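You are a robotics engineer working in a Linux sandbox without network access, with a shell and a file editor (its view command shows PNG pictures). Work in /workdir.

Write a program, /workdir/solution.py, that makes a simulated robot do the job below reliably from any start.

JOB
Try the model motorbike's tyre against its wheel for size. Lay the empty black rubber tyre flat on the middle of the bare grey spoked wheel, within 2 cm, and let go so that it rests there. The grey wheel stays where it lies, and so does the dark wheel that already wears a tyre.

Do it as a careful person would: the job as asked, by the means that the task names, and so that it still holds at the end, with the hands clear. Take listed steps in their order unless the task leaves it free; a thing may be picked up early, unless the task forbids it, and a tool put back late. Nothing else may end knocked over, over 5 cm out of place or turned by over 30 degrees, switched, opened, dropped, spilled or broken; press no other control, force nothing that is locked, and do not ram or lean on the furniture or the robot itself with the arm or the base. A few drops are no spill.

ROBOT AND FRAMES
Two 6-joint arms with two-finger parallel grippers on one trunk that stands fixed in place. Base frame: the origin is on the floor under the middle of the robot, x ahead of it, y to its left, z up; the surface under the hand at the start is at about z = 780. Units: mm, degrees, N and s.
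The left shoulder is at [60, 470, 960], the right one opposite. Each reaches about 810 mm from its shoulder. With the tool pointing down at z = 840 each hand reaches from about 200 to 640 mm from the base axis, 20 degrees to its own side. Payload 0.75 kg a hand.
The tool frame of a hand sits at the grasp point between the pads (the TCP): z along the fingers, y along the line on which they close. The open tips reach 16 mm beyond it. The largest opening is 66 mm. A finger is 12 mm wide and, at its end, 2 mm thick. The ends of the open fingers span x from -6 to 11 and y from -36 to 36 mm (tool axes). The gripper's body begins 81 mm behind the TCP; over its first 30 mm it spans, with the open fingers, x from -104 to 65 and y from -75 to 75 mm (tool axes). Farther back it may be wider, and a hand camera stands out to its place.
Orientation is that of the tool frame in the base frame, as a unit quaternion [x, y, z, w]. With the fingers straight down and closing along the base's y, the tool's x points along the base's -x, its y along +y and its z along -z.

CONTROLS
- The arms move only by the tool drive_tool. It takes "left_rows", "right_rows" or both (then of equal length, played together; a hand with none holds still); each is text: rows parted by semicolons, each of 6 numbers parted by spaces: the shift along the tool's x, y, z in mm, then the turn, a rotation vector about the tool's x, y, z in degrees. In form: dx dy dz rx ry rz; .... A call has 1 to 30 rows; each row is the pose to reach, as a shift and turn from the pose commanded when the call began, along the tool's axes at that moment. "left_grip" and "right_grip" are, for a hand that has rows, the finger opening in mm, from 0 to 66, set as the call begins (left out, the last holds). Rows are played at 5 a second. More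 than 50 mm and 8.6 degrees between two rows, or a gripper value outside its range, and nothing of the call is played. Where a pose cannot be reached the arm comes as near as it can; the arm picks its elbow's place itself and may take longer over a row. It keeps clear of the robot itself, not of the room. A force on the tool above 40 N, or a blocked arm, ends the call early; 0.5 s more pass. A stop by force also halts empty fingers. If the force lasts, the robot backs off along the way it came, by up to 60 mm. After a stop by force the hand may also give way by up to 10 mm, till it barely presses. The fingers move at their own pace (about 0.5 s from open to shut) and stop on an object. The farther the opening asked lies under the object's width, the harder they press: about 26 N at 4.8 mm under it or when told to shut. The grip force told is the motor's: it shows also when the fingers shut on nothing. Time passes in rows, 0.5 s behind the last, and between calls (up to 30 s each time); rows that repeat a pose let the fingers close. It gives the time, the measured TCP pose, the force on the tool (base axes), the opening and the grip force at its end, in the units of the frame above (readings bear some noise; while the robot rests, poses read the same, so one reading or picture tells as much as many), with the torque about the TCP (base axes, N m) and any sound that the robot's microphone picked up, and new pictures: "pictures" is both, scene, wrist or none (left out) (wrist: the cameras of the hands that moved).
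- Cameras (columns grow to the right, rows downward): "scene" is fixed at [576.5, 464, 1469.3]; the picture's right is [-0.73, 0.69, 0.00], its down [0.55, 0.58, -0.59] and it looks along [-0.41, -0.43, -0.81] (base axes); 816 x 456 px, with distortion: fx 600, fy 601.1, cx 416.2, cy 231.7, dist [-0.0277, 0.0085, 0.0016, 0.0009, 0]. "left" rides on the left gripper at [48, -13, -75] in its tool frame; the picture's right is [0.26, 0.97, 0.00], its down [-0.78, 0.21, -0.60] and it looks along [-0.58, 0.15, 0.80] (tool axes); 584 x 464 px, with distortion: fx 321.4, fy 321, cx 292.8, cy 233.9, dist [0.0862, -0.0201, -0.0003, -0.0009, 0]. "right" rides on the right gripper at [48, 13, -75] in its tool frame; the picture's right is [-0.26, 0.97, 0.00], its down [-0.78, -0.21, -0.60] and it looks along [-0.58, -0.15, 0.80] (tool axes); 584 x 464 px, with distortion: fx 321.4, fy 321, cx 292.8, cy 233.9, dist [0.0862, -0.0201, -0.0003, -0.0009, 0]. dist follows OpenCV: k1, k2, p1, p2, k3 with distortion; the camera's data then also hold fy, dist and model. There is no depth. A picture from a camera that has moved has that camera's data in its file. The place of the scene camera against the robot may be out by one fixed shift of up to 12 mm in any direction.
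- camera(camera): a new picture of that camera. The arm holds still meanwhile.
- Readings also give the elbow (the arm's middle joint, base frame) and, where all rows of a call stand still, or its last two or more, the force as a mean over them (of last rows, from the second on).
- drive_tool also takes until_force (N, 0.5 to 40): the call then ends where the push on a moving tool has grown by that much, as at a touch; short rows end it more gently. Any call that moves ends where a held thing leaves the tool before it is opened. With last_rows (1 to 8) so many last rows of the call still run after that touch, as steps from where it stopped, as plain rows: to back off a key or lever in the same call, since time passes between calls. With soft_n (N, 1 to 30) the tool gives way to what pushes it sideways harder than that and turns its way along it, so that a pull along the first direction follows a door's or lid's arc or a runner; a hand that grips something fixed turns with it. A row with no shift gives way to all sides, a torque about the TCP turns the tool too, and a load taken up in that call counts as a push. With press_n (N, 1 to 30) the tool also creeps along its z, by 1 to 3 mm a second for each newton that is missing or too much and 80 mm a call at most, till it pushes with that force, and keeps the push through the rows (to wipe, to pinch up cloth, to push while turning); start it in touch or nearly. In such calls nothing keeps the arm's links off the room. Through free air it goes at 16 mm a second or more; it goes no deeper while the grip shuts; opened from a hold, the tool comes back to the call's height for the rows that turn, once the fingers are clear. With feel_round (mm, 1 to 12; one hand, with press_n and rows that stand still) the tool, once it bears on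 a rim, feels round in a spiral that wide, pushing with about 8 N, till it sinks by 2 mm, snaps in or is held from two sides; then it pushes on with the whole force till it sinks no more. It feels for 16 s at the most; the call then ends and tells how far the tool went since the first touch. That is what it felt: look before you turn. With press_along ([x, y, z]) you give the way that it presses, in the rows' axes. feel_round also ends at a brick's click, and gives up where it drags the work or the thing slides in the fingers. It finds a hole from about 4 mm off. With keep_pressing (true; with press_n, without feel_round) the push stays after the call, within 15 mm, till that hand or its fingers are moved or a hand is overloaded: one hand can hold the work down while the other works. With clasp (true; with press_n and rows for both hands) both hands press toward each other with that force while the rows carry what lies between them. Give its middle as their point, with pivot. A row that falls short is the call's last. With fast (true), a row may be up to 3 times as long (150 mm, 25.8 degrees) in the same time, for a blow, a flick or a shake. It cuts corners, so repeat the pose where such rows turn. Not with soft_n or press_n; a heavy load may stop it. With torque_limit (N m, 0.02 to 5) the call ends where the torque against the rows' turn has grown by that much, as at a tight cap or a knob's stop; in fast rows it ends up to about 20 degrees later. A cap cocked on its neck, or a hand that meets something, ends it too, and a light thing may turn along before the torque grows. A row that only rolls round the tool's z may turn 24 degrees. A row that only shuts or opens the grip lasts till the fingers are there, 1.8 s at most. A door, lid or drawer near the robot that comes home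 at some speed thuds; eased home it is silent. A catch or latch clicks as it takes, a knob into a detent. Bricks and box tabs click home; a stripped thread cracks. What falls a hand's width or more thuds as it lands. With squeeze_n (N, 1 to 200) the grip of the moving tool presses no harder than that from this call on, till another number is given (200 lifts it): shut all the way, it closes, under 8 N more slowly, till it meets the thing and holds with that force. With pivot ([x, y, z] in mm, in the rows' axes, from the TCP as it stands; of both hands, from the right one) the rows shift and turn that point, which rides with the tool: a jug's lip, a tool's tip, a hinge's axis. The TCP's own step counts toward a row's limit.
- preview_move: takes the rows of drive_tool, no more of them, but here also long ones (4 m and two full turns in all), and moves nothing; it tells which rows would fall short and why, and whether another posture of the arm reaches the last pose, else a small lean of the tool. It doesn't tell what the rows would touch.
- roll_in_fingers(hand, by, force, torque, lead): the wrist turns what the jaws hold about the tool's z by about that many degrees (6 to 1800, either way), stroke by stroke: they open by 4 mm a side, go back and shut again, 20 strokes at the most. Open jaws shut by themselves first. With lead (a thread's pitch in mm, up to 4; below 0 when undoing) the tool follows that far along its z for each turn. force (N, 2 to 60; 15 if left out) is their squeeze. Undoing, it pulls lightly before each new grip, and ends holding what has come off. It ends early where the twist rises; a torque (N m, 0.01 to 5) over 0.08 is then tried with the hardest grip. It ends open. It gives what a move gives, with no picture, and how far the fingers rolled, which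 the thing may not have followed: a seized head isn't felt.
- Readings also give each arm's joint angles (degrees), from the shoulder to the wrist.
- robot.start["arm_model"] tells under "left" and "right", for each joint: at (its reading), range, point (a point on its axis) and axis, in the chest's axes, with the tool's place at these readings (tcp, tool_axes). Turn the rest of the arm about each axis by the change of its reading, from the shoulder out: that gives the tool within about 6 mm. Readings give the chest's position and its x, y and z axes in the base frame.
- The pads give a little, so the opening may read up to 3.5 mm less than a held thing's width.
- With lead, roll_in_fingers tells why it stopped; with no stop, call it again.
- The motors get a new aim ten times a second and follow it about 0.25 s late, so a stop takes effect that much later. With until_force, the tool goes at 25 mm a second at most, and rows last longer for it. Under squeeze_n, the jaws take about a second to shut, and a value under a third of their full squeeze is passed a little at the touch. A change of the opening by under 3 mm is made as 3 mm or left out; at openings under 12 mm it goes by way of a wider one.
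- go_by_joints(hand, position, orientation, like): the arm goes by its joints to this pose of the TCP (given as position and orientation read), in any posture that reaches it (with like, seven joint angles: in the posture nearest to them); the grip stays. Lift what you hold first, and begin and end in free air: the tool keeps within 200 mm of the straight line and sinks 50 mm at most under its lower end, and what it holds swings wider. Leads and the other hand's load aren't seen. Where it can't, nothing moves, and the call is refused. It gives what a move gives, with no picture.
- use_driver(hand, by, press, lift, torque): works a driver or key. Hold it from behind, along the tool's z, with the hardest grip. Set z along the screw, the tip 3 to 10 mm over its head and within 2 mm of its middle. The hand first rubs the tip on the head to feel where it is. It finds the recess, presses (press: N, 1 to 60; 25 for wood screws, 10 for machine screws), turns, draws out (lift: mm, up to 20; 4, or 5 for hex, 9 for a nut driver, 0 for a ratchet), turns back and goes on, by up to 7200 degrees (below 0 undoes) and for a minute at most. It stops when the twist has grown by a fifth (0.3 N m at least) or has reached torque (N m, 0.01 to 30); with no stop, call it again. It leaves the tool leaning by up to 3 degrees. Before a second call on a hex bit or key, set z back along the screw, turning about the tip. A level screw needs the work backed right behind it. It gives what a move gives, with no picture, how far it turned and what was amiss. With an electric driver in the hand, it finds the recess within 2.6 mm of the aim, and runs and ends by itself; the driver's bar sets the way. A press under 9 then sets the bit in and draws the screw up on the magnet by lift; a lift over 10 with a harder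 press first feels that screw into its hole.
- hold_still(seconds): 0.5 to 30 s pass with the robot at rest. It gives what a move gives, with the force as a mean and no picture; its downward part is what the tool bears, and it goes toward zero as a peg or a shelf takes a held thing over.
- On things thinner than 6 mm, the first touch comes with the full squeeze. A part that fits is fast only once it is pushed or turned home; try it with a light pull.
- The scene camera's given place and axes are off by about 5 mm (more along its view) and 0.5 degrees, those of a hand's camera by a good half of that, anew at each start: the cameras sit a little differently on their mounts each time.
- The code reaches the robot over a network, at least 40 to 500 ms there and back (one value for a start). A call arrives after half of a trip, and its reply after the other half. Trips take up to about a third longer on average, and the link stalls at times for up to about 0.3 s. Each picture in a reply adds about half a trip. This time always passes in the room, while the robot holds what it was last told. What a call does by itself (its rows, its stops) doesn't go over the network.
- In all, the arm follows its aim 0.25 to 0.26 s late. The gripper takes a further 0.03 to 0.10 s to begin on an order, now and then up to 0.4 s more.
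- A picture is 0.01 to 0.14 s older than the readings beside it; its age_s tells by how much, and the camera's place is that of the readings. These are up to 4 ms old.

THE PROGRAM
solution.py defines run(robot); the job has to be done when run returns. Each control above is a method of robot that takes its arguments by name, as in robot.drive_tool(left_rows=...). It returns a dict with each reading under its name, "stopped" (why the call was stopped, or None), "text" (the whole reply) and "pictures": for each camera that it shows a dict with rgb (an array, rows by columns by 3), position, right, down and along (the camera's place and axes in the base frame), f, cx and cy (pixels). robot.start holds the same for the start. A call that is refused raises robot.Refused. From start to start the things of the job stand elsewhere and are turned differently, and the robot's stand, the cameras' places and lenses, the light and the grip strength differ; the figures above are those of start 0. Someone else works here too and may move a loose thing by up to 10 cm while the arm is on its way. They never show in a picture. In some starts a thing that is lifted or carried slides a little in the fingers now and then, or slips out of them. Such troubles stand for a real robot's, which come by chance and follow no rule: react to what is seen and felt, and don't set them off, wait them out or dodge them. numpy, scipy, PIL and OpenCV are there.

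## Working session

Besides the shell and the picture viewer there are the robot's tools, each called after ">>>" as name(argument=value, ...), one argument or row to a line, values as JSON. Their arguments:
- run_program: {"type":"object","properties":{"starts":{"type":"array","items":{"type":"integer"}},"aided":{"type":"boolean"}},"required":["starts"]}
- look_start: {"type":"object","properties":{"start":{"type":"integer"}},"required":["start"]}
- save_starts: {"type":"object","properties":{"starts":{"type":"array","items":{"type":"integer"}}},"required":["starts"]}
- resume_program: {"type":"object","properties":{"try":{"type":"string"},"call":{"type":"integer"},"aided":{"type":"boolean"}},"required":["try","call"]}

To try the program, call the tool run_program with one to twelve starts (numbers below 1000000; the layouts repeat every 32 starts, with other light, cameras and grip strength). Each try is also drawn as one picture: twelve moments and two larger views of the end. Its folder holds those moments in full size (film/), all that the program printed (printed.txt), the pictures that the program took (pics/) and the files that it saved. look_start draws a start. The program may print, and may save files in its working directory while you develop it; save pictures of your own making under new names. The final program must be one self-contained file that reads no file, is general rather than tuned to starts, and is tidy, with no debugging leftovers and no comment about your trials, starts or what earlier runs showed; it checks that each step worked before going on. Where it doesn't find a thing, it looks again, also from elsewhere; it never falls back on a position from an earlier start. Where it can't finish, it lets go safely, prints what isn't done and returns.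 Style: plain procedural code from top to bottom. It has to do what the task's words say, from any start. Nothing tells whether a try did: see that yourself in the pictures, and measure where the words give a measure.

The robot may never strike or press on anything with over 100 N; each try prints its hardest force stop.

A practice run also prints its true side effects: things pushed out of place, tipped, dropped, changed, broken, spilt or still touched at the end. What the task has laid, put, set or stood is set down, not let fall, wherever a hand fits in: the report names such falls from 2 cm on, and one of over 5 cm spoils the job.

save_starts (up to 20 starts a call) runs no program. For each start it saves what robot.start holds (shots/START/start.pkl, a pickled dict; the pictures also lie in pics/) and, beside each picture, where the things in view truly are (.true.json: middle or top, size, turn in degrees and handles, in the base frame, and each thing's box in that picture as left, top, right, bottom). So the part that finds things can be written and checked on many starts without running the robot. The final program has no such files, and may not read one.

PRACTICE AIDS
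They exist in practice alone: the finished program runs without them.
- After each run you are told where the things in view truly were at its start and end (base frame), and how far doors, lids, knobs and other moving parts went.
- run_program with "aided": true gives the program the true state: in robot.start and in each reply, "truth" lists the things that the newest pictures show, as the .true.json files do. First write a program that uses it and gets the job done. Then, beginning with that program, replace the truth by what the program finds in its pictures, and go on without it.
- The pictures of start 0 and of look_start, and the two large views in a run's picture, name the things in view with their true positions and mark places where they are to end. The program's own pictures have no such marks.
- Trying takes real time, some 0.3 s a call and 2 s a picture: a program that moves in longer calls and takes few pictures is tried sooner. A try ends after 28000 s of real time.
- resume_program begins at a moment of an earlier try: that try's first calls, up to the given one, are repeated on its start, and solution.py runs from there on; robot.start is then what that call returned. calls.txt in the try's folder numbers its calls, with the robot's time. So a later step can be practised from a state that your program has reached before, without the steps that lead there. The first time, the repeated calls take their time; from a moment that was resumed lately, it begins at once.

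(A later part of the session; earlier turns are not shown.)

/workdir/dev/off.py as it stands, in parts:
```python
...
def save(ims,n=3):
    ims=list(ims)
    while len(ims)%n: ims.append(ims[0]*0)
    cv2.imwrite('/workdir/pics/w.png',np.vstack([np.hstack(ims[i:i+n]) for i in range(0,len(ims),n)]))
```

>>> run_program(
  starts=[70013,81134,92255,103376,114497,125618,136739,147860,158981,170102,181223,192344],
)

```text
start 70013: the program ran to its end; ended at 46 s after 26 calls; force stops 0; side effects: none; picture: runs/033_start70013/film.png
truly, at the start (base frame, mm): black rubber tyre middle [440.0, 200.0, 787.0]; grey spoked wheel middle [427.0, 87.0, 787.0], turned 21.0 degrees; grey model engine middle [438.0, -128.0, 793.0], turned -90.0 degrees; wooden display base middle [610.0, 540.0, 789.0], turned -90.0 degrees; black computer mouse middle [630.0, -119.0, 801.0], turned -87.0 degrees; timer dial middle [575.0, -235.0, 828.0], turned to 0.0 degrees (shut 0.0, open 355.0); left mouse button middle [653.0, -100.0, 810.0], turned to -0.0 degrees (shut 0.0, open 2.0); steel tweezers middle [654.0, 62.0, 788.0], turned 43.0 degrees; tweezer leg middle [652.0, 52.0, 788.0], turned to -0.0 degrees (shut 0.0, open 6.0); kitchen timer middle [575.0, -235.0, 797.0], turned -90.0 degrees; right mouse button middle [656.0, -135.0, 810.0], turned to -0.0 degrees (shut 0.0, open 2.0); scroll wheel middle [662.0, -117.0, 802.0], turned to 0.0 degrees (shut 0.0, open 360.0); tiny black bracket middle [642.0, 118.0, 785.0], turned -85.0 degrees; lamp head middle [740.0, 568.0, 1173.0], turned to 0.0 degrees (shut -25.0, open 45.0); instruction sheet middle [657.0, 125.0, 783.0], its own corners [[502.0, 218.0, 780.0], [517.0, 11.0, 780.0], [811.0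, 32.0, 783.0], [796.0, 239.0, 784.0]], 100% lying open; narrow sprue middle [698.0, 357.0, 787.0], turned -90.0 degrees
truly, at the end (base frame, mm): black rubber tyre middle [430.0, 85.0, 799.0]; grey spoked wheel middle [427.0, 87.0, 787.0], turned 21.0 degrees; pencil middle [600.0, -475.0, 784.0], turned -2.0 degrees; steel parts dish middle [595.0, -355.0, 801.0], turned -90.0 degrees; timer dial middle [575.0, -235.0, 828.0], turned to 0.0 degrees (shut 0.0, open 355.0); kitchen timer middle [575.0, -235.0, 797.0], turned -90.0 degrees; grey model engine middle [438.0, -128.0, 793.0], turned -90.0 degrees; magnifying glass middle [650.0, -600.0, 789.0], turned -20.0 degrees
truly, parts that move: timer dial turns from 0 (shut) to 355 (open) degrees: 0 at the start, 0 to 0 on the way, 0 at the end; left mouse button turns from 0 (shut) to 2 (open) degrees: -0 at the start, -0 to -0 on the way, -0 at the end; tweezer leg turns from 0 (shut) to 6 (open) degrees: -0 at the start, -0 to -0 on the way, -0 at the end; right mouse button turns from 0 (shut) to 2 (open) degrees: -0 at the start, -0 to -0 on the way, -0 at the end; scroll wheel turns from 0 (shut) to 360 (open) degrees: 0 at the start, 0 to 0 on the way, 0 at the end; lamp head turns from -25 (shut) to 45 (open) degrees: 0 at the start, 0 to 0 on the way, 0 at the end
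Done: the tyre rests on the wheel, 3 mm from its middle.

start 81134: the program ran to its end; ended at 43 s after 25 calls; force stops 0; side effects: none; picture: runs/033_start81134/film.png
truly, at the start (base frame, mm): black rubber tyre middle [440.0, 200.0, 787.0]; grey spoked wheel middle [302.0, 34.0, 787.0], turned 158.0 degrees; grey model engine middle [438.0, -40.0, 793.0], turned -90.0 degrees; wooden display base middle [610.0, 540.0, 789.0], turned -90.0 degrees; narrow sprue middle [698.0, 357.0, 787.0], turned -90.0 degrees; instruction sheet middle [657.0, 125.0, 783.0], its own corners [[502.0, 218.0, 780.0], [517.0, 11.0, 780.0], [811.0, 32.0, 783.0], [796.0, 239.0, 784.0]], 100% lying open; timer dial middle [575.0, -235.0, 828.0], turned to 0.0 degrees (shut 0.0, open 355.0); black computer mouse middle [630.0, -119.0, 801.0], turned -87.0 degrees
truly, at the end (base frame, mm): black rubber tyre middle [304.0, 32.0, 799.0]; grey spoked wheel middle [302.0, 34.0, 787.0], turned 158.0 degrees; pencil middle [600.0, -475.0, 784.0], turned -2.0 degrees; steel parts dish middle [595.0, -355.0, 801.0], turned -90.0 degrees; timer dial middle [575.0, -235.0, 828.0], turned to 0.0 degrees (shut 0.0, open 355.0); kitchen timer middle [575.0, -235.0, 797.0], turned -90.0 degrees; magnifying glass middle [650.0, -600.0, 789.0], turned -20.0 degrees
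truly, parts that move: timer dial turns from 0 (shut) to 355 (open) degrees: 0 at the start, 0 to 0 on the way, 0 at the end; tweezer leg turns from 0 (shut) to 6 (open) degrees: -0 at the start, -0 to -0 on the way, -0 at the end; left mouse button turns from 0 (shut) to 2 (open) degrees: -0 at the start, -0 to -0 on the way, -0 at the end; scroll wheel turns from 0 (shut) to 360 (open) degrees: 0 at the start, 0 to 0 on the way, 0 at the end; right mouse button turns from 0 (shut) to 2 (open) degrees: -0 at the start, -0 to -0 on the way, -0 at the end
Done: the tyre rests on the wheel, 3 mm from its middle.

start 92255: the program ran to its end; ended at 43 s after 28 calls; force stops 0; side effects: none; picture: runs/033_start92255/film.png
truly, at the start (base frame, mm): black rubber tyre middle [440.0, 200.0, 787.0]; grey spoked wheel middle [421.0, 34.0, 787.0], turned -176.0 degrees; grey model engine middle [438.0, -54.0, 793.0], turned -90.0 degrees; tiny black bracket middle [642.0, 118.0, 785.0], turned -85.0 degrees; instruction sheet middle [657.0, 125.0, 783.0], its own corners [[502.0, 218.0, 780.0], [517.0, 11.0, 780.0], [811.0, 32.0, 783.0], [796.0, 239.0, 784.0]], 100% lying open; timer dial middle [575.0, -235.0, 828.0], turned to 0.0 degrees (shut 0.0, open 355.0); narrow sprue middle [698.0, 357.0, 787.0], turned -90.0 degrees; wooden display base middle [610.0, 540.0, 789.0], turned -90.0 degrees; kitchen timer middle [575.0, -235.0, 797.0], turned -90.0 degrees; black computer mouse middle [630.0, -119.0, 801.0], turned -87.0 degrees; steel tweezers middle [654.0, 62.0, 788.0], turned 43.0 degrees; left mouse button middle [653.0, -100.0, 810.0], turned to -0.0 degrees (shut 0.0, open 2.0); tweezer leg middle [652.0, 52.0, 788.0], turned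 to -0.0 degrees (shut 0.0, open 6.0)
truly, at the end (base frame, mm): black rubber tyre middle [420.0, 32.0, 799.0]; grey spoked wheel middle [422.0, 33.0, 787.0], turned -178.0 degrees; pencil middle [600.0, -475.0, 784.0], turned -2.0 degrees; steel parts dish middle [595.0, -355.0, 801.0], turned -90.0 degrees; timer dial middle [575.0, -235.0, 828.0], turned to 0.0 degrees (shut 0.0, open 355.0); kitchen timer middle [575.0, -235.0, 797.0], turned -90.0 degrees; magnifying glass middle [650.0, -600.0, 789.0], turned -20.0 degrees
truly, parts that move: timer dial turns from 0 (shut) to 355 (open) degrees: 0 at the start, 0 to 0 on the way, 0 at the end; left mouse button turns from 0 (shut) to 2 (open) degrees: -0 at the start, -0 to -0 on the way, -0 at the end; tweezer leg turns from 0 (shut) to 6 (open) degrees: -0 at the start, -0 to -0 on the way, -0 at the end; scroll wheel turns from 0 (shut) to 360 (open) degrees: 0 at the start, 0 to 0 on the way, 0 at the end; right mouse button turns from 0 (shut) to 2 (open) degrees: -0 at the start, -0 to -0 on the way, -0 at the end
Done: the tyre rests on the wheel, 1 mm from its middle.

start 103376: the program ran to its end; ended at 44 s after 25 calls; force stops 0; side effects: none; picture: runs/033_start103376/film.png
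truly, at the start (base frame, mm): black rubber tyre middle [440.0, 300.0, 787.0]; grey spoked wheel middle [386.0, 117.0, 787.0], turned 84.0 degrees; grey model engine middle [438.0, -97.0, 793.0], turned -90.0 degrees; timer dial middle [575.0, -135.0, 828.0], turned to 0.0 degrees (shut 0.0, open 355.0); kitchen timer middle [575.0, -135.0, 797.0], turned -90.0 degrees; black computer mouse middle [630.0, -19.0, 801.0], turned -87.0 degrees; left mouse button middle [653.0, 0.0, 810.0], turned to -0.0 degrees (shut 0.0, open 2.0); right mouse button middle [656.0, -35.0, 810.0], turned to -0.0 degrees (shut 0.0, open 2.0); scroll wheel middle [662.0, -18.0, 802.0], turned to 0.0 degrees (shut 0.0, open 360.0); wooden display base middle [610.0, 640.0, 789.0], turned -90.0 degrees; steel parts dish middle [595.0, -255.0, 801.0], turned -90.0 degrees; steel tweezers middle [654.0, 162.0, 788.0], turned 43.0 degrees; tweezer leg middle [652.0, 152.0, 788.0], turned to -0.0 degrees (shut 0.0, open 6.0); narrow sprue middle [698.0, 457.0, 787.0], turned -90.0 degrees; instruction sheet middle [657.0, 225.0, 783.0], its own corners [[502.0, 318.0, 780.0], [517.0, 111.0, 780.0], [811.0, 132.0, 783.0], [797.0, 339.0, 784.0]], 100% lying open; blue sprue nippers middle [759.0, 19.0, 787.0], turned -90.0 degrees
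truly, at the end (base frame, mm): black rubber tyre middle [388.0, 115.0, 799.0]; grey spoked wheel middle [387.0, 116.0, 787.0], turned 83.0 degrees; pencil middle [600.0, -375.0, 784.0], turned -2.0 degrees; steel parts dish middle [595.0, -255.0, 801.0], turned -90.0 degrees; magnifying glass middle [650.0, -500.0, 789.0], turned -20.0 degrees; narrow sprue middle [698.0, 457.0, 787.0], turned -90.0 degrees
truly, parts that move: timer dial turns from 0 (shut) to 355 (open) degrees: 0 at the start, 0 to 0 on the way, 0 at the end; left mouse button turns from 0 (shut) to 2 (open) degrees: -0 at the start, -0 to -0 on the way, -0 at the end; right mouse button turns from 0 (shut) to 2 (open) degrees: -0 at the start, -0 to -0 on the way, -0 at the end; scroll wheel turns from 0 (shut) to 360 (open) degrees: 0 at the start, 0 to 0 on the way, 0 at the end; tweezer leg turns from 0 (shut) to 6 (open) degrees: -0 at the start, -0 to -0 on the way, -0 at the end; nipper handle turns from 0 (shut) to 18 (open) degrees: -0 at the start, -0 to -0 on the way, -0 at the end
Done: the tyre rests on the wheel, 2 mm from its middle.

start 114497: the program ran to its end; ended at 47 s after 27 calls; force stops 0; side effects: none; picture: runs/033_start114497/film.png
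truly, at the start (base frame, mm): black rubber tyre middle [440.0, 300.0, 787.0]; grey spoked wheel middle [364.0, 80.0, 787.0], turned -103.0 degrees; grey model engine middle [438.0, -31.0, 793.0], turned -90.0 degrees; timer dial middle [575.0, -135.0, 828.0], turned to 0.0 degrees (shut 0.0, open 355.0); kitchen timer middle [575.0, -135.0, 797.0], turned -90.0 degrees; black computer mouse middle [630.0, -19.0, 801.0], turned -87.0 degrees; left mouse button middle [653.0, 0.0, 810.0], turned to -0.0 degrees (shut 0.0, open 2.0); right mouse button middle [656.0, -35.0, 810.0], turned to -0.0 degrees (shut 0.0, open 2.0); scroll wheel middle [662.0, -18.0, 802.0], turned to 0.0 degrees (shut 0.0, open 360.0); steel parts dish middle [595.0, -255.0, 801.0], turned -90.0 degrees; wooden display base middle [610.0, 640.0, 789.0], turned -90.0 degrees; narrow sprue middle [698.0, 457.0, 787.0], turned -90.0 degrees; steel tweezers middle [654.0, 162.0, 788.0], turned 43.0 degrees; tweezer leg middle [652.0, 152.0, 788.0], turned to -0.0 degrees (shut 0.0, open 6.0); instruction sheet middle [657.0, 225.0, 783.0], its own corners [[502.0, 318.0, 780.0], [517.0, 111.0, 780.0], [811.0, 132.0, 783.0], [797.0, 339.0, 784.0]], 100% lying open
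truly, at the end (base frame, mm): black rubber tyre middle [366.0, 77.0, 799.0]; grey spoked wheel middle [368.0, 77.0, 787.0], turned -107.0 degrees; pencil middle [600.0, -375.0, 784.0], turned -2.0 degrees; steel parts dish middle [595.0, -255.0, 801.0], turned -90.0 degrees; magnifying glass middle [650.0, -500.0, 789.0], turned -20.0 degrees
truly, parts that move: timer dial turns from 0 (shut) to 355 (open) degrees: 0 at the start, 0 to 0 on the way, 0 at the end; left mouse button turns from 0 (shut) to 2 (open) degrees: -0 at the start, -0 to -0 on the way, -0 at the end; right mouse button turns from 0 (shut) to 2 (open) degrees: -0 at the start, -0 to -0 on the way, -0 at the end; scroll wheel turns from 0 (shut) to 360 (open) degrees: 0 at the start, 0 to 0 on the way, 0 at the end; tweezer leg turns from 0 (shut) to 6 (open) degrees: -0 at the start, -0 to -0 on the way, -0 at the end; nipper handle turns from 0 (shut) to 18 (open) degrees: -0 at the start, -0 to -0 on the way, -0 at the end
Done: the tyre rests on the wheel, 1 mm from its middle.

start 125618: the program ran to its end; ended at 50 s after 25 calls; force stops 0; side effects: none; picture: runs/033_start125618/film.png
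truly, at the start (base frame, mm): black rubber tyre middle [440.0, 200.0, 787.0]; grey spoked wheel middle [361.0, 130.0, 787.0], turned -147.0 degrees; grey model engine middle [376.0, -92.0, 793.0], turned -90.0 degrees; steel tweezers middle [654.0, 62.0, 788.0], turned 43.0 degrees; black computer mouse middle [630.0, -119.0, 801.0], turned -87.0 degrees; tweezer leg middle [652.0, 52.0, 788.0], turned to -0.0 degrees (shut 0.0, open 6.0); timer dial middle [575.0, -235.0, 828.0], turned to 0.0 degrees (shut 0.0, open 355.0); tiny black bracket middle [642.0, 118.0, 785.0], turned -85.0 degrees; left mouse button middle [653.0, -100.0, 810.0], turned to -0.0 degrees (shut 0.0, open 2.0); kitchen timer middle [575.0, -235.0, 797.0], turned -90.0 degrees; instruction sheet middle [657.0, 125.0, 783.0], its own corners [[502.0, 218.0, 780.0], [517.0, 11.0, 780.0], [811.0, 32.0, 783.0], [797.0, 239.0, 784.0]], 100% lying open; right mouse button middle [656.0, -135.0, 810.0], turned to -0.0 degrees (shut 0.0, open 2.0); scroll wheel middle [662.0, -118.0, 802.0], turned to 0.0 degrees (shut 0.0, open 360.0); wooden display base middle [610.0, 540.0, 789.0], turned -90.0 degrees
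truly, at the end (base frame, mm): black rubber tyre middle [363.0, 126.0, 799.0]; grey spoked wheel middle [361.0, 130.0, 787.0], turned -147.0 degrees; pencil middle [600.0, -475.0, 784.0], turned -2.0 degrees; steel parts dish middle [595.0, -355.0, 801.0], turned -90.0 degrees; wooden display base middle [610.0, 540.0, 789.0], turned -90.0 degrees; timer dial middle [575.0, -235.0, 828.0], turned to 0.0 degrees (shut 0.0, open 355.0); kitchen timer middle [575.0, -235.0, 797.0], turned -90.0 degrees; magnifying glass middle [650.0, -600.0, 789.0], turned -20.0 degrees; grey model engine middle [376.0, -92.0, 793.0], turned -90.0 degrees
truly, parts that move: tweezer leg turns from 0 (shut) to 6 (open) degrees: -0 at the start, -0 to -0 on the way, -0 at the end; timer dial turns from 0 (shut) to 355 (open) degrees: 0 at the start, 0 to 0 on the way, 0 at the end; left mouse button turns from 0 (shut) to 2 (open) degrees: -0 at the start, -0 to -0 on the way, -0 at the end; right mouse button turns from 0 (shut) to 2 (open) degrees: -0 at the start, -0 to -0 on the way, -0 at the end; scroll wheel turns from 0 (shut) to 360 (open) degrees: 0 at the start, 0 to 0 on the way, 0 at the end
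Done: the tyre rests on the wheel, 4 mm from its middle.

start 136739: the program ran to its end; ended at 39 s after 25 calls; force stops 0; side effects: none; picture: runs/033_start136739/film.png
truly, at the start (base frame, mm): black rubber tyre middle [440.0, 200.0, 787.0]; grey spoked wheel middle [427.0, 59.0, 787.0], turned 127.0 degrees; grey model engine middle [402.0, -92.0, 793.0], turned -90.0 degrees; timer dial middle [575.0, -235.0, 828.0], turned to 0.0 degrees (shut 0.0, open 355.0); kitchen timer middle [575.0, -235.0, 797.0], turned -90.0 degrees; black computer mouse middle [630.0, -119.0, 801.0], turned -87.0 degrees; left mouse button middle [653.0, -100.0, 810.0], turned to -0.0 degrees (shut 0.0, open 2.0); right mouse button middle [656.0, -135.0, 810.0], turned to -0.0 degrees (shut 0.0, open 2.0); scroll wheel middle [662.0, -118.0, 802.0], turned to 0.0 degrees (shut 0.0, open 360.0); steel tweezers middle [654.0, 62.0, 788.0], turned 43.0 degrees; tweezer leg middle [652.0, 52.0, 788.0], turned to -0.0 degrees (shut 0.0, open 6.0); instruction sheet middle [657.0, 125.0, 783.0], its own corners [[502.0, 218.0, 780.0], [517.0, 11.0, 780.0], [811.0, 32.0, 783.0], [797.0, 239.0, 784.0]], 100% lying open; narrow sprue middle [698.0, 357.0, 787.0], turned -90.0 degrees; wooden display base middle [610.0, 540.0, 789.0], turned -90.0 degrees; steel parts dish middle [595.0, -355.0, 801.0], turned -90.0 degrees
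truly, at the end (base frame, mm): black rubber tyre middle [429.0, 57.0, 799.0]; grey spoked wheel middle [427.0, 59.0, 787.0], turned 127.0 degrees; pencil middle [600.0, -475.0, 784.0], turned -2.0 degrees; steel parts dish middle [595.0, -355.0, 801.0], turned -90.0 degrees; timer dial middle [575.0, -235.0, 828.0], turned to 0.0 degrees (shut 0.0, open 355.0); kitchen timer middle [575.0, -235.0, 797.0], turned -90.0 degrees; magnifying glass middle [650.0, -600.0, 789.0], turned -20.0 degrees
truly, parts that move: timer dial turns from 0 (shut) to 355 (open) degrees: 0 at the start, 0 to 0 on the way, 0 at the end; left mouse button turns from 0 (shut) to 2 (open) degrees: -0 at the start, -0 to -0 on the way, -0 at the end; right mouse button turns from 0 (shut) to 2 (open) degrees: -0 at the start, -0 to -0 on the way, -0 at the end; scroll wheel turns from 0 (shut) to 360 (open) degrees: 0 at the start, 0 to 0 on the way, 0 at the end; tweezer leg turns from 0 (shut) to 6 (open) degrees: -0 at the start, -0 to -0 on the way, -0 at the end
Done: the tyre rests on the wheel, 2 mm from its middle.

start 147860: the program ran to its end; ended at 47 s after 25 calls; force stops 0; side effects: none; picture: runs/033_start147860/film.png
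truly, at the start (base frame, mm): black rubber tyre middle [440.0, 300.0, 787.0]; grey spoked wheel middle [376.0, 112.0, 787.0], turned 101.0 degrees; grey model engine middle [438.0, -72.0, 793.0], turned -90.0 degrees; timer dial middle [575.0, -135.0, 828.0], turned to 0.0 degrees (shut 0.0, open 355.0); kitchen timer middle [575.0, -135.0, 797.0], turned -90.0 degrees; black computer mouse middle [630.0, -19.0, 801.0], turned -87.0 degrees; left mouse button middle [653.0, 0.0, 810.0], turned to -0.0 degrees (shut 0.0, open 2.0); right mouse button middle [656.0, -35.0, 810.0], turned to -0.0 degrees (shut 0.0, open 2.0); scroll wheel middle [662.0, -17.0, 802.0], turned to 0.0 degrees (shut 0.0, open 360.0); steel tweezers middle [654.0, 162.0, 788.0], turned 43.0 degrees; tweezer leg middle [652.0, 152.0, 788.0], turned to -0.0 degrees (shut 0.0, open 6.0); steel parts dish middle [595.0, -255.0, 801.0], turned -90.0 degrees
truly, at the end (base frame, mm): black rubber tyre middle [375.0, 112.0, 799.0]; grey spoked wheel middle [375.0, 111.0, 787.0], turned 99.0 degrees; pencil middle [600.0, -375.0, 784.0], turned -2.0 degrees; wooden display base middle [610.0, 640.0, 789.0], turned -90.0 degrees; steel parts dish middle [595.0, -255.0, 801.0], turned -90.0 degrees; magnifying glass middle [650.0, -500.0, 789.0], turned -20.0 degrees; narrow sprue middle [698.0, 457.0, 787.0], turned -90.0 degrees
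truly, parts that move: timer dial turns from 0 (shut) to 355 (open) degrees: 0 at the start, 0 to 0 on the way, 0 at the end; left mouse button turns from 0 (shut) to 2 (open) degrees: -0 at the start, -0 to -0 on the way, -0 at the end; right mouse button turns from 0 (shut) to 2 (open) degrees: -0 at the start, -0 to -0 on the way, -0 at the end; scroll wheel turns from 0 (shut) to 360 (open) degrees: 0 at the start, 0 to 0 on the way, 0 at the end; tweezer leg turns from 0 (shut) to 6 (open) degrees: -0 at the start, -0 to -0 on the way, -0 at the end; nipper handle turns from 0 (shut) to 18 (open) degrees: -0 at the start, -0 to -0 on the way, -0 at the end
Done: the tyre rests on the wheel, 2 mm from its middle.

start 158981: the program ran to its end; ended at 44 s after 25 calls; force stops 0; side effects: none; picture: runs/033_start158981/film.png
truly, at the start (base frame, mm): black rubber tyre middle [440.0, 200.0, 787.0]; grey spoked wheel middle [366.0, 111.0, 787.0], turned -5.0 degrees; grey model engine middle [318.0, -92.0, 793.0], turned -90.0 degrees; timer dial middle [575.0, -235.0, 828.0], turned to 0.0 degrees (shut 0.0, open 355.0); black computer mouse middle [630.0, -119.0, 801.0], turned -87.0 degrees; left mouse button middle [653.0, -100.0, 810.0], turned to -0.0 degrees (shut 0.0, open 2.0); steel tweezers middle [654.0, 62.0, 788.0], turned 43.0 degrees; tweezer leg middle [652.0, 52.0, 788.0], turned to -0.0 degrees (shut 0.0, open 6.0); right mouse button middle [656.0, -135.0, 810.0], turned to -0.0 degrees (shut 0.0, open 2.0); tiny black bracket middle [642.0, 118.0, 785.0], turned -85.0 degrees; scroll wheel middle [662.0, -118.0, 802.0], turned to 0.0 degrees (shut 0.0, open 360.0); instruction sheet middle [657.0, 125.0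, 783.0], its own corners [[502.0, 218.0, 780.0], [517.0, 11.0, 780.0], [811.0, 32.0, 783.0], [797.0, 239.0, 784.0]], 100% lying open; wooden display base middle [610.0, 540.0, 789.0], turned -90.0 degrees; narrow sprue middle [698.0, 357.0, 787.0], turned -90.0 degrees
truly, at the end (base frame, mm): black rubber tyre middle [368.0, 107.0, 799.0]; grey spoked wheel middle [366.0, 110.0, 787.0], turned -5.0 degrees; pencil middle [600.0, -475.0, 784.0], turned -2.0 degrees; steel parts dish middle [595.0, -355.0, 801.0], turned -90.0 degrees; timer dial middle [575.0, -235.0, 828.0], turned to 0.0 degrees (shut 0.0, open 355.0); kitchen timer middle [575.0, -235.0, 797.0], turned -90.0 degrees; magnifying glass middle [650.0, -600.0, 789.0], turned -20.0 degrees; grey model engine middle [318.0, -92.0, 793.0], turned -90.0 degrees
truly, parts that move: timer dial turns from 0 (shut) to 355 (open) degrees: 0 at the start, 0 to 0 on the way, 0 at the end; left mouse button turns from 0 (shut) to 2 (open) degrees: -0 at the start, -0 to -0 on the way, -0 at the end; tweezer leg turns from 0 (shut) to 6 (open) degrees: -0 at the start, -0 to -0 on the way, -0 at the end; right mouse button turns from 0 (shut) to 2 (open) degrees: -0 at the start, -0 to -0 on the way, -0 at the end; scroll wheel turns from 0 (shut) to 360 (open) degrees: 0 at the start, 0 to 0 on the way, 0 at the end
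Done: the tyre rests on the wheel, 4 mm from its middle.

start 170102: the program ran to its end; ended at 45 s after 27 calls; force stops 0; side effects: none; picture: runs/033_start170102/film.png
truly, at the start (base frame, mm): black rubber tyre middle [440.0, 200.0, 787.0]; grey spoked wheel middle [461.0, 83.0, 787.0], turned 129.0 degrees; grey model engine middle [438.0, -27.0, 793.0], turned -90.0 degrees; wooden display base middle [610.0, 540.0, 789.0], turned -90.0 degrees; timer dial middle [575.0, -235.0, 828.0], turned to 0.0 degrees (shut 0.0, open 355.0); narrow sprue middle [698.0, 357.0, 787.0], turned -90.0 degrees; kitchen timer middle [575.0, -235.0, 797.0], turned -90.0 degrees; black computer mouse middle [630.0, -119.0, 801.0], turned -87.0 degrees; left mouse button middle [653.0, -100.0, 810.0], turned to -0.0 degrees (shut 0.0, open 2.0); tiny black bracket middle [642.0, 118.0, 785.0], turned -85.0 degrees; instruction sheet middle [657.0, 125.0, 783.0], its own corners [[502.0, 218.0, 780.0], [517.0, 11.0, 780.0], [811.0, 32.0, 783.0], [797.0, 239.0, 784.0]], 100% lying open; right mouse button middle [656.0, -135.0, 810.0], turned to -0.0 degrees (shut 0.0, open 2.0); scroll wheel middle [662.0, -118.0, 802.0], turned to 0.0 degrees (shut 0.0, open 360.0); steel tweezers middle [654.0, 62.0, 788.0], turned 43.0 degrees
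truly, at the end (base frame, mm): black rubber tyre middle [459.0, 85.0, 799.0]; grey spoked wheel middle [461.0, 83.0, 787.0], turned 129.0 degrees; pencil middle [600.0, -475.0, 784.0], turned -2.0 degrees; steel parts dish middle [595.0, -355.0, 801.0], turned -90.0 degrees; wooden display base middle [610.0, 540.0, 789.0], turned -90.0 degrees; timer dial middle [575.0, -235.0, 828.0], turned to 0.0 degrees (shut 0.0, open 355.0); kitchen timer middle [575.0, -235.0, 797.0], turned -90.0 degrees; magnifying glass middle [650.0, -600.0, 789.0], turned -20.0 degrees
truly, parts that move: timer dial turns from 0 (shut) to 355 (open) degrees: 0 at the start, 0 to 0 on the way, 0 at the end; left mouse button turns from 0 (shut) to 2 (open) degrees: -0 at the start, -0 to -0 on the way, -0 at the end; right mouse button turns from 0 (shut) to 2 (open) degrees: -0 at the start, -0 to -0 on the way, -0 at the end; scroll wheel turns from 0 (shut) to 360 (open) degrees: 0 at the start, 0 to 0 on the way, 0 at the end; tweezer leg turns from 0 (shut) to 6 (open) degrees: -0 at the start, -0 to -0 on the way, -0 at the end
Done: the tyre rests on the wheel, 1 mm from its middle.

start 181223: the program ran to its end; ended at 43 s after 25 calls; force stops 0; side effects: none; picture: runs/033_start181223/film.png
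truly, at the start (base frame, mm): black rubber tyre middle [440.0, 200.0, 787.0]; grey spoked wheel middle [368.0, 61.0, 787.0], turned -44.0 degrees; grey model engine middle [336.0, -92.0, 793.0], turned -90.0 degrees; timer dial middle [575.0, -235.0, 828.0], turned to 0.0 degrees (shut 0.0, open 355.0); black computer mouse middle [630.0, -119.0, 801.0], turned -87.0 degrees; kitchen timer middle [575.0, -235.0, 797.0], turned -90.0 degrees; wooden display base middle [610.0, 540.0, 789.0], turned -90.0 degrees; left mouse button middle [653.0, -100.0, 810.0], turned to -0.0 degrees (shut 0.0, open 2.0); narrow sprue middle [698.0, 357.0, 787.0], turned -90.0 degrees; right mouse button middle [656.0, -135.0, 810.0], turned to -0.0 degrees (shut 0.0, open 2.0); scroll wheel middle [662.0, -118.0, 802.0], turned to 0.0 degrees (shut 0.0, open 360.0); steel tweezers middle [654.0, 62.0, 788.0], turned 43.0 degrees; tweezer leg middle [652.0, 52.0, 788.0], turned to -0.0 degrees (shut 0.0, open 6.0); instruction sheet middle [657.0, 125.0, 783.0], its own corners [[502.0, 218.0, 780.0], [517.0, 11.0, 780.0], [811.0, 32.0, 783.0], [797.0, 239.0, 784.0]], 100% lying open
truly, at the end (base frame, mm): black rubber tyre middle [367.0, 61.0, 799.0]; grey spoked wheel middle [368.0, 61.0, 787.0], turned -44.0 degrees; pencil middle [600.0, -475.0, 784.0], turned -2.0 degrees; steel parts dish middle [595.0, -355.0, 801.0], turned -90.0 degrees; wooden display base middle [610.0, 540.0, 789.0], turned -90.0 degrees; timer dial middle [575.0, -235.0, 828.0], turned to 0.0 degrees (shut 0.0, open 355.0); wooden stirrer middle [557.0, 705.0, 781.0], turned -88.0 degrees; kitchen timer middle [575.0, -235.0, 797.0], turned -90.0 degrees; yellow paint brush middle [592.0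, 690.0, 782.0], turned -96.0 degrees; grey model engine middle [336.0, -92.0, 793.0], turned -90.0 degrees; magnifying glass middle [650.0, -600.0, 789.0], turned -20.0 degrees
truly, parts that move: timer dial turns from 0 (shut) to 355 (open) degrees: 0 at the start, 0 to 0 on the way, 0 at the end; left mouse button turns from 0 (shut) to 2 (open) degrees: -0 at the start, -0 to -0 on the way, -0 at the end; right mouse button turns from 0 (shut) to 2 (open) degrees: -0 at the start, -0 to -0 on the way, -0 at the end; scroll wheel turns from 0 (shut) to 360 (open) degrees: 0 at the start, 0 to 0 on the way, 0 at the end; tweezer leg turns from 0 (shut) to 6 (open) degrees: -0 at the start, -0 to -0 on the way, -0 at the end
Done: the tyre rests on the wheel, 1 mm from its middle.

start 192344: the program ran to its end; ended at 46 s after 25 calls; force stops 0; side effects: none; picture: runs/033_start192344/film.png
truly, at the start (base frame, mm): black rubber tyre middle [440.0, 250.0, 787.0]; grey spoked wheel middle [415.0, 42.0, 787.0], turned 47.0 degrees; grey model engine middle [438.0, -183.0, 793.0], turned -90.0 degrees; narrow sprue middle [698.0, 407.0, 787.0], turned -90.0 degrees; wooden display base middle [610.0, 590.0, 789.0], turned -90.0 degrees; instruction sheet middle [657.0, 175.0, 783.0], its own corners [[502.0, 268.0, 780.0], [517.0, 61.0, 780.0], [811.0, 82.0, 783.0], [797.0, 289.0, 784.0]], 100% lying open; timer dial middle [575.0, -185.0, 828.0], turned to 0.0 degrees (shut 0.0, open 355.0); steel tweezers middle [654.0, 112.0, 788.0], turned 43.0 degrees; tweezer leg middle [652.0, 102.0, 788.0], turned to -0.0 degrees (shut 0.0, open 6.0); kitchen timer middle [575.0, -185.0, 797.0], turned -90.0 degrees; black computer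 mouse middle [630.0, -69.0, 801.0], turned -87.0 degrees; left mouse button middle [653.0, -50.0, 810.0], turned to -0.0 degrees (shut 0.0, open 2.0); right mouse button middle [656.0, -85.0, 810.0], turned to -0.0 degrees (shut 0.0, open 2.0); scroll wheel middle [662.0, -68.0, 802.0], turned to 0.0 degrees (shut 0.0, open 360.0)
truly, at the end (base frame, mm): black rubber tyre middle [416.0, 44.0, 799.0]; grey spoked wheel middle [415.0, 42.0, 787.0], turned 46.0 degrees; pencil middle [600.0, -425.0, 784.0], turned -2.0 degrees; grey model engine middle [438.0, -183.0, 793.0], turned -90.0 degrees; steel parts dish middle [595.0, -305.0, 801.0], turned -90.0 degrees; wooden display base middle [610.0, 590.0, 789.0], turned -90.0 degrees; timer dial middle [575.0, -185.0, 828.0], turned to 0.0 degrees (shut 0.0, open 355.0); magnifying glass middle [650.0, -550.0, 789.0], turned -20.0 degrees; kitchen timer middle [575.0, -185.0, 797.0], turned -90.0 degrees
truly, parts that move: timer dial turns from 0 (shut) to 355 (open) degrees: 0 at the start, 0 to 0 on the way, 0 at the end; tweezer leg turns from 0 (shut) to 6 (open) degrees: -0 at the start, -0 to -0 on the way, -0 at the end; left mouse button turns from 0 (shut) to 2 (open) degrees: -0 at the start, -0 to -0 on the way, -0 at the end; right mouse button turns from 0 (shut) to 2 (open) degrees: -0 at the start, -0 to -0 on the way, -0 at the end; scroll wheel turns from 0 (shut) to 360 (open) degrees: 0 at the start, 0 to 0 on the way, 0 at the end; nipper handle turns from 0 (shut) to 18 (open) degrees: -0 at the start, -0 to -0 on the way, -0 at the end
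Done: the tyre rests on the wheel, 2 mm from its middle.
```

```bash
cd /workdir/runs; python3 - <<'E'
from PIL import Image, ImageDraw
import glob
W=Image.new('RGB',(4*320,3*254))
for i,d in enumerate(sorted(glob.glob('033_start*'),key=lambda d:int(d[9:]))):
    p=sorted(glob.glob(d+'/pics/*_left.png')+glob.glob(d+'/pics/*_right.png'),key=lambda p:p.split('/')[-1])[-1]
    im=Image.open(p).convert('RGB').resize((320,254))
    ImageDraw.Draw(im).text((4,4),d[9:],fill=(255,255,0))
    W.paste(im,((i%4)*320,(i//4)*254))
W.save('/workdir/dev/ends_033.png')
E
cmp /workdir/solution.py 033_start192344/solution.py && cmp /workdir/solution.py /workdir/dev/final.py && echo same
```

```text
same
```

View /workdir/dev/ends_033.png

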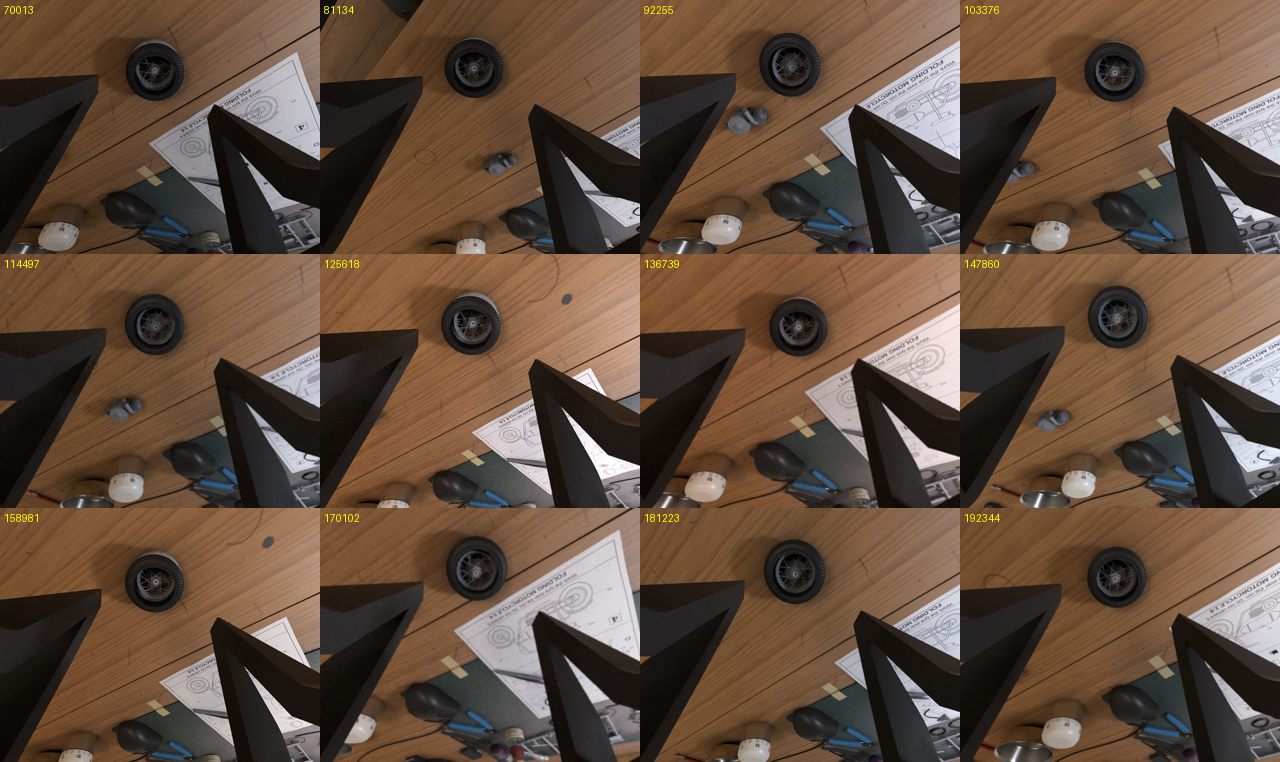

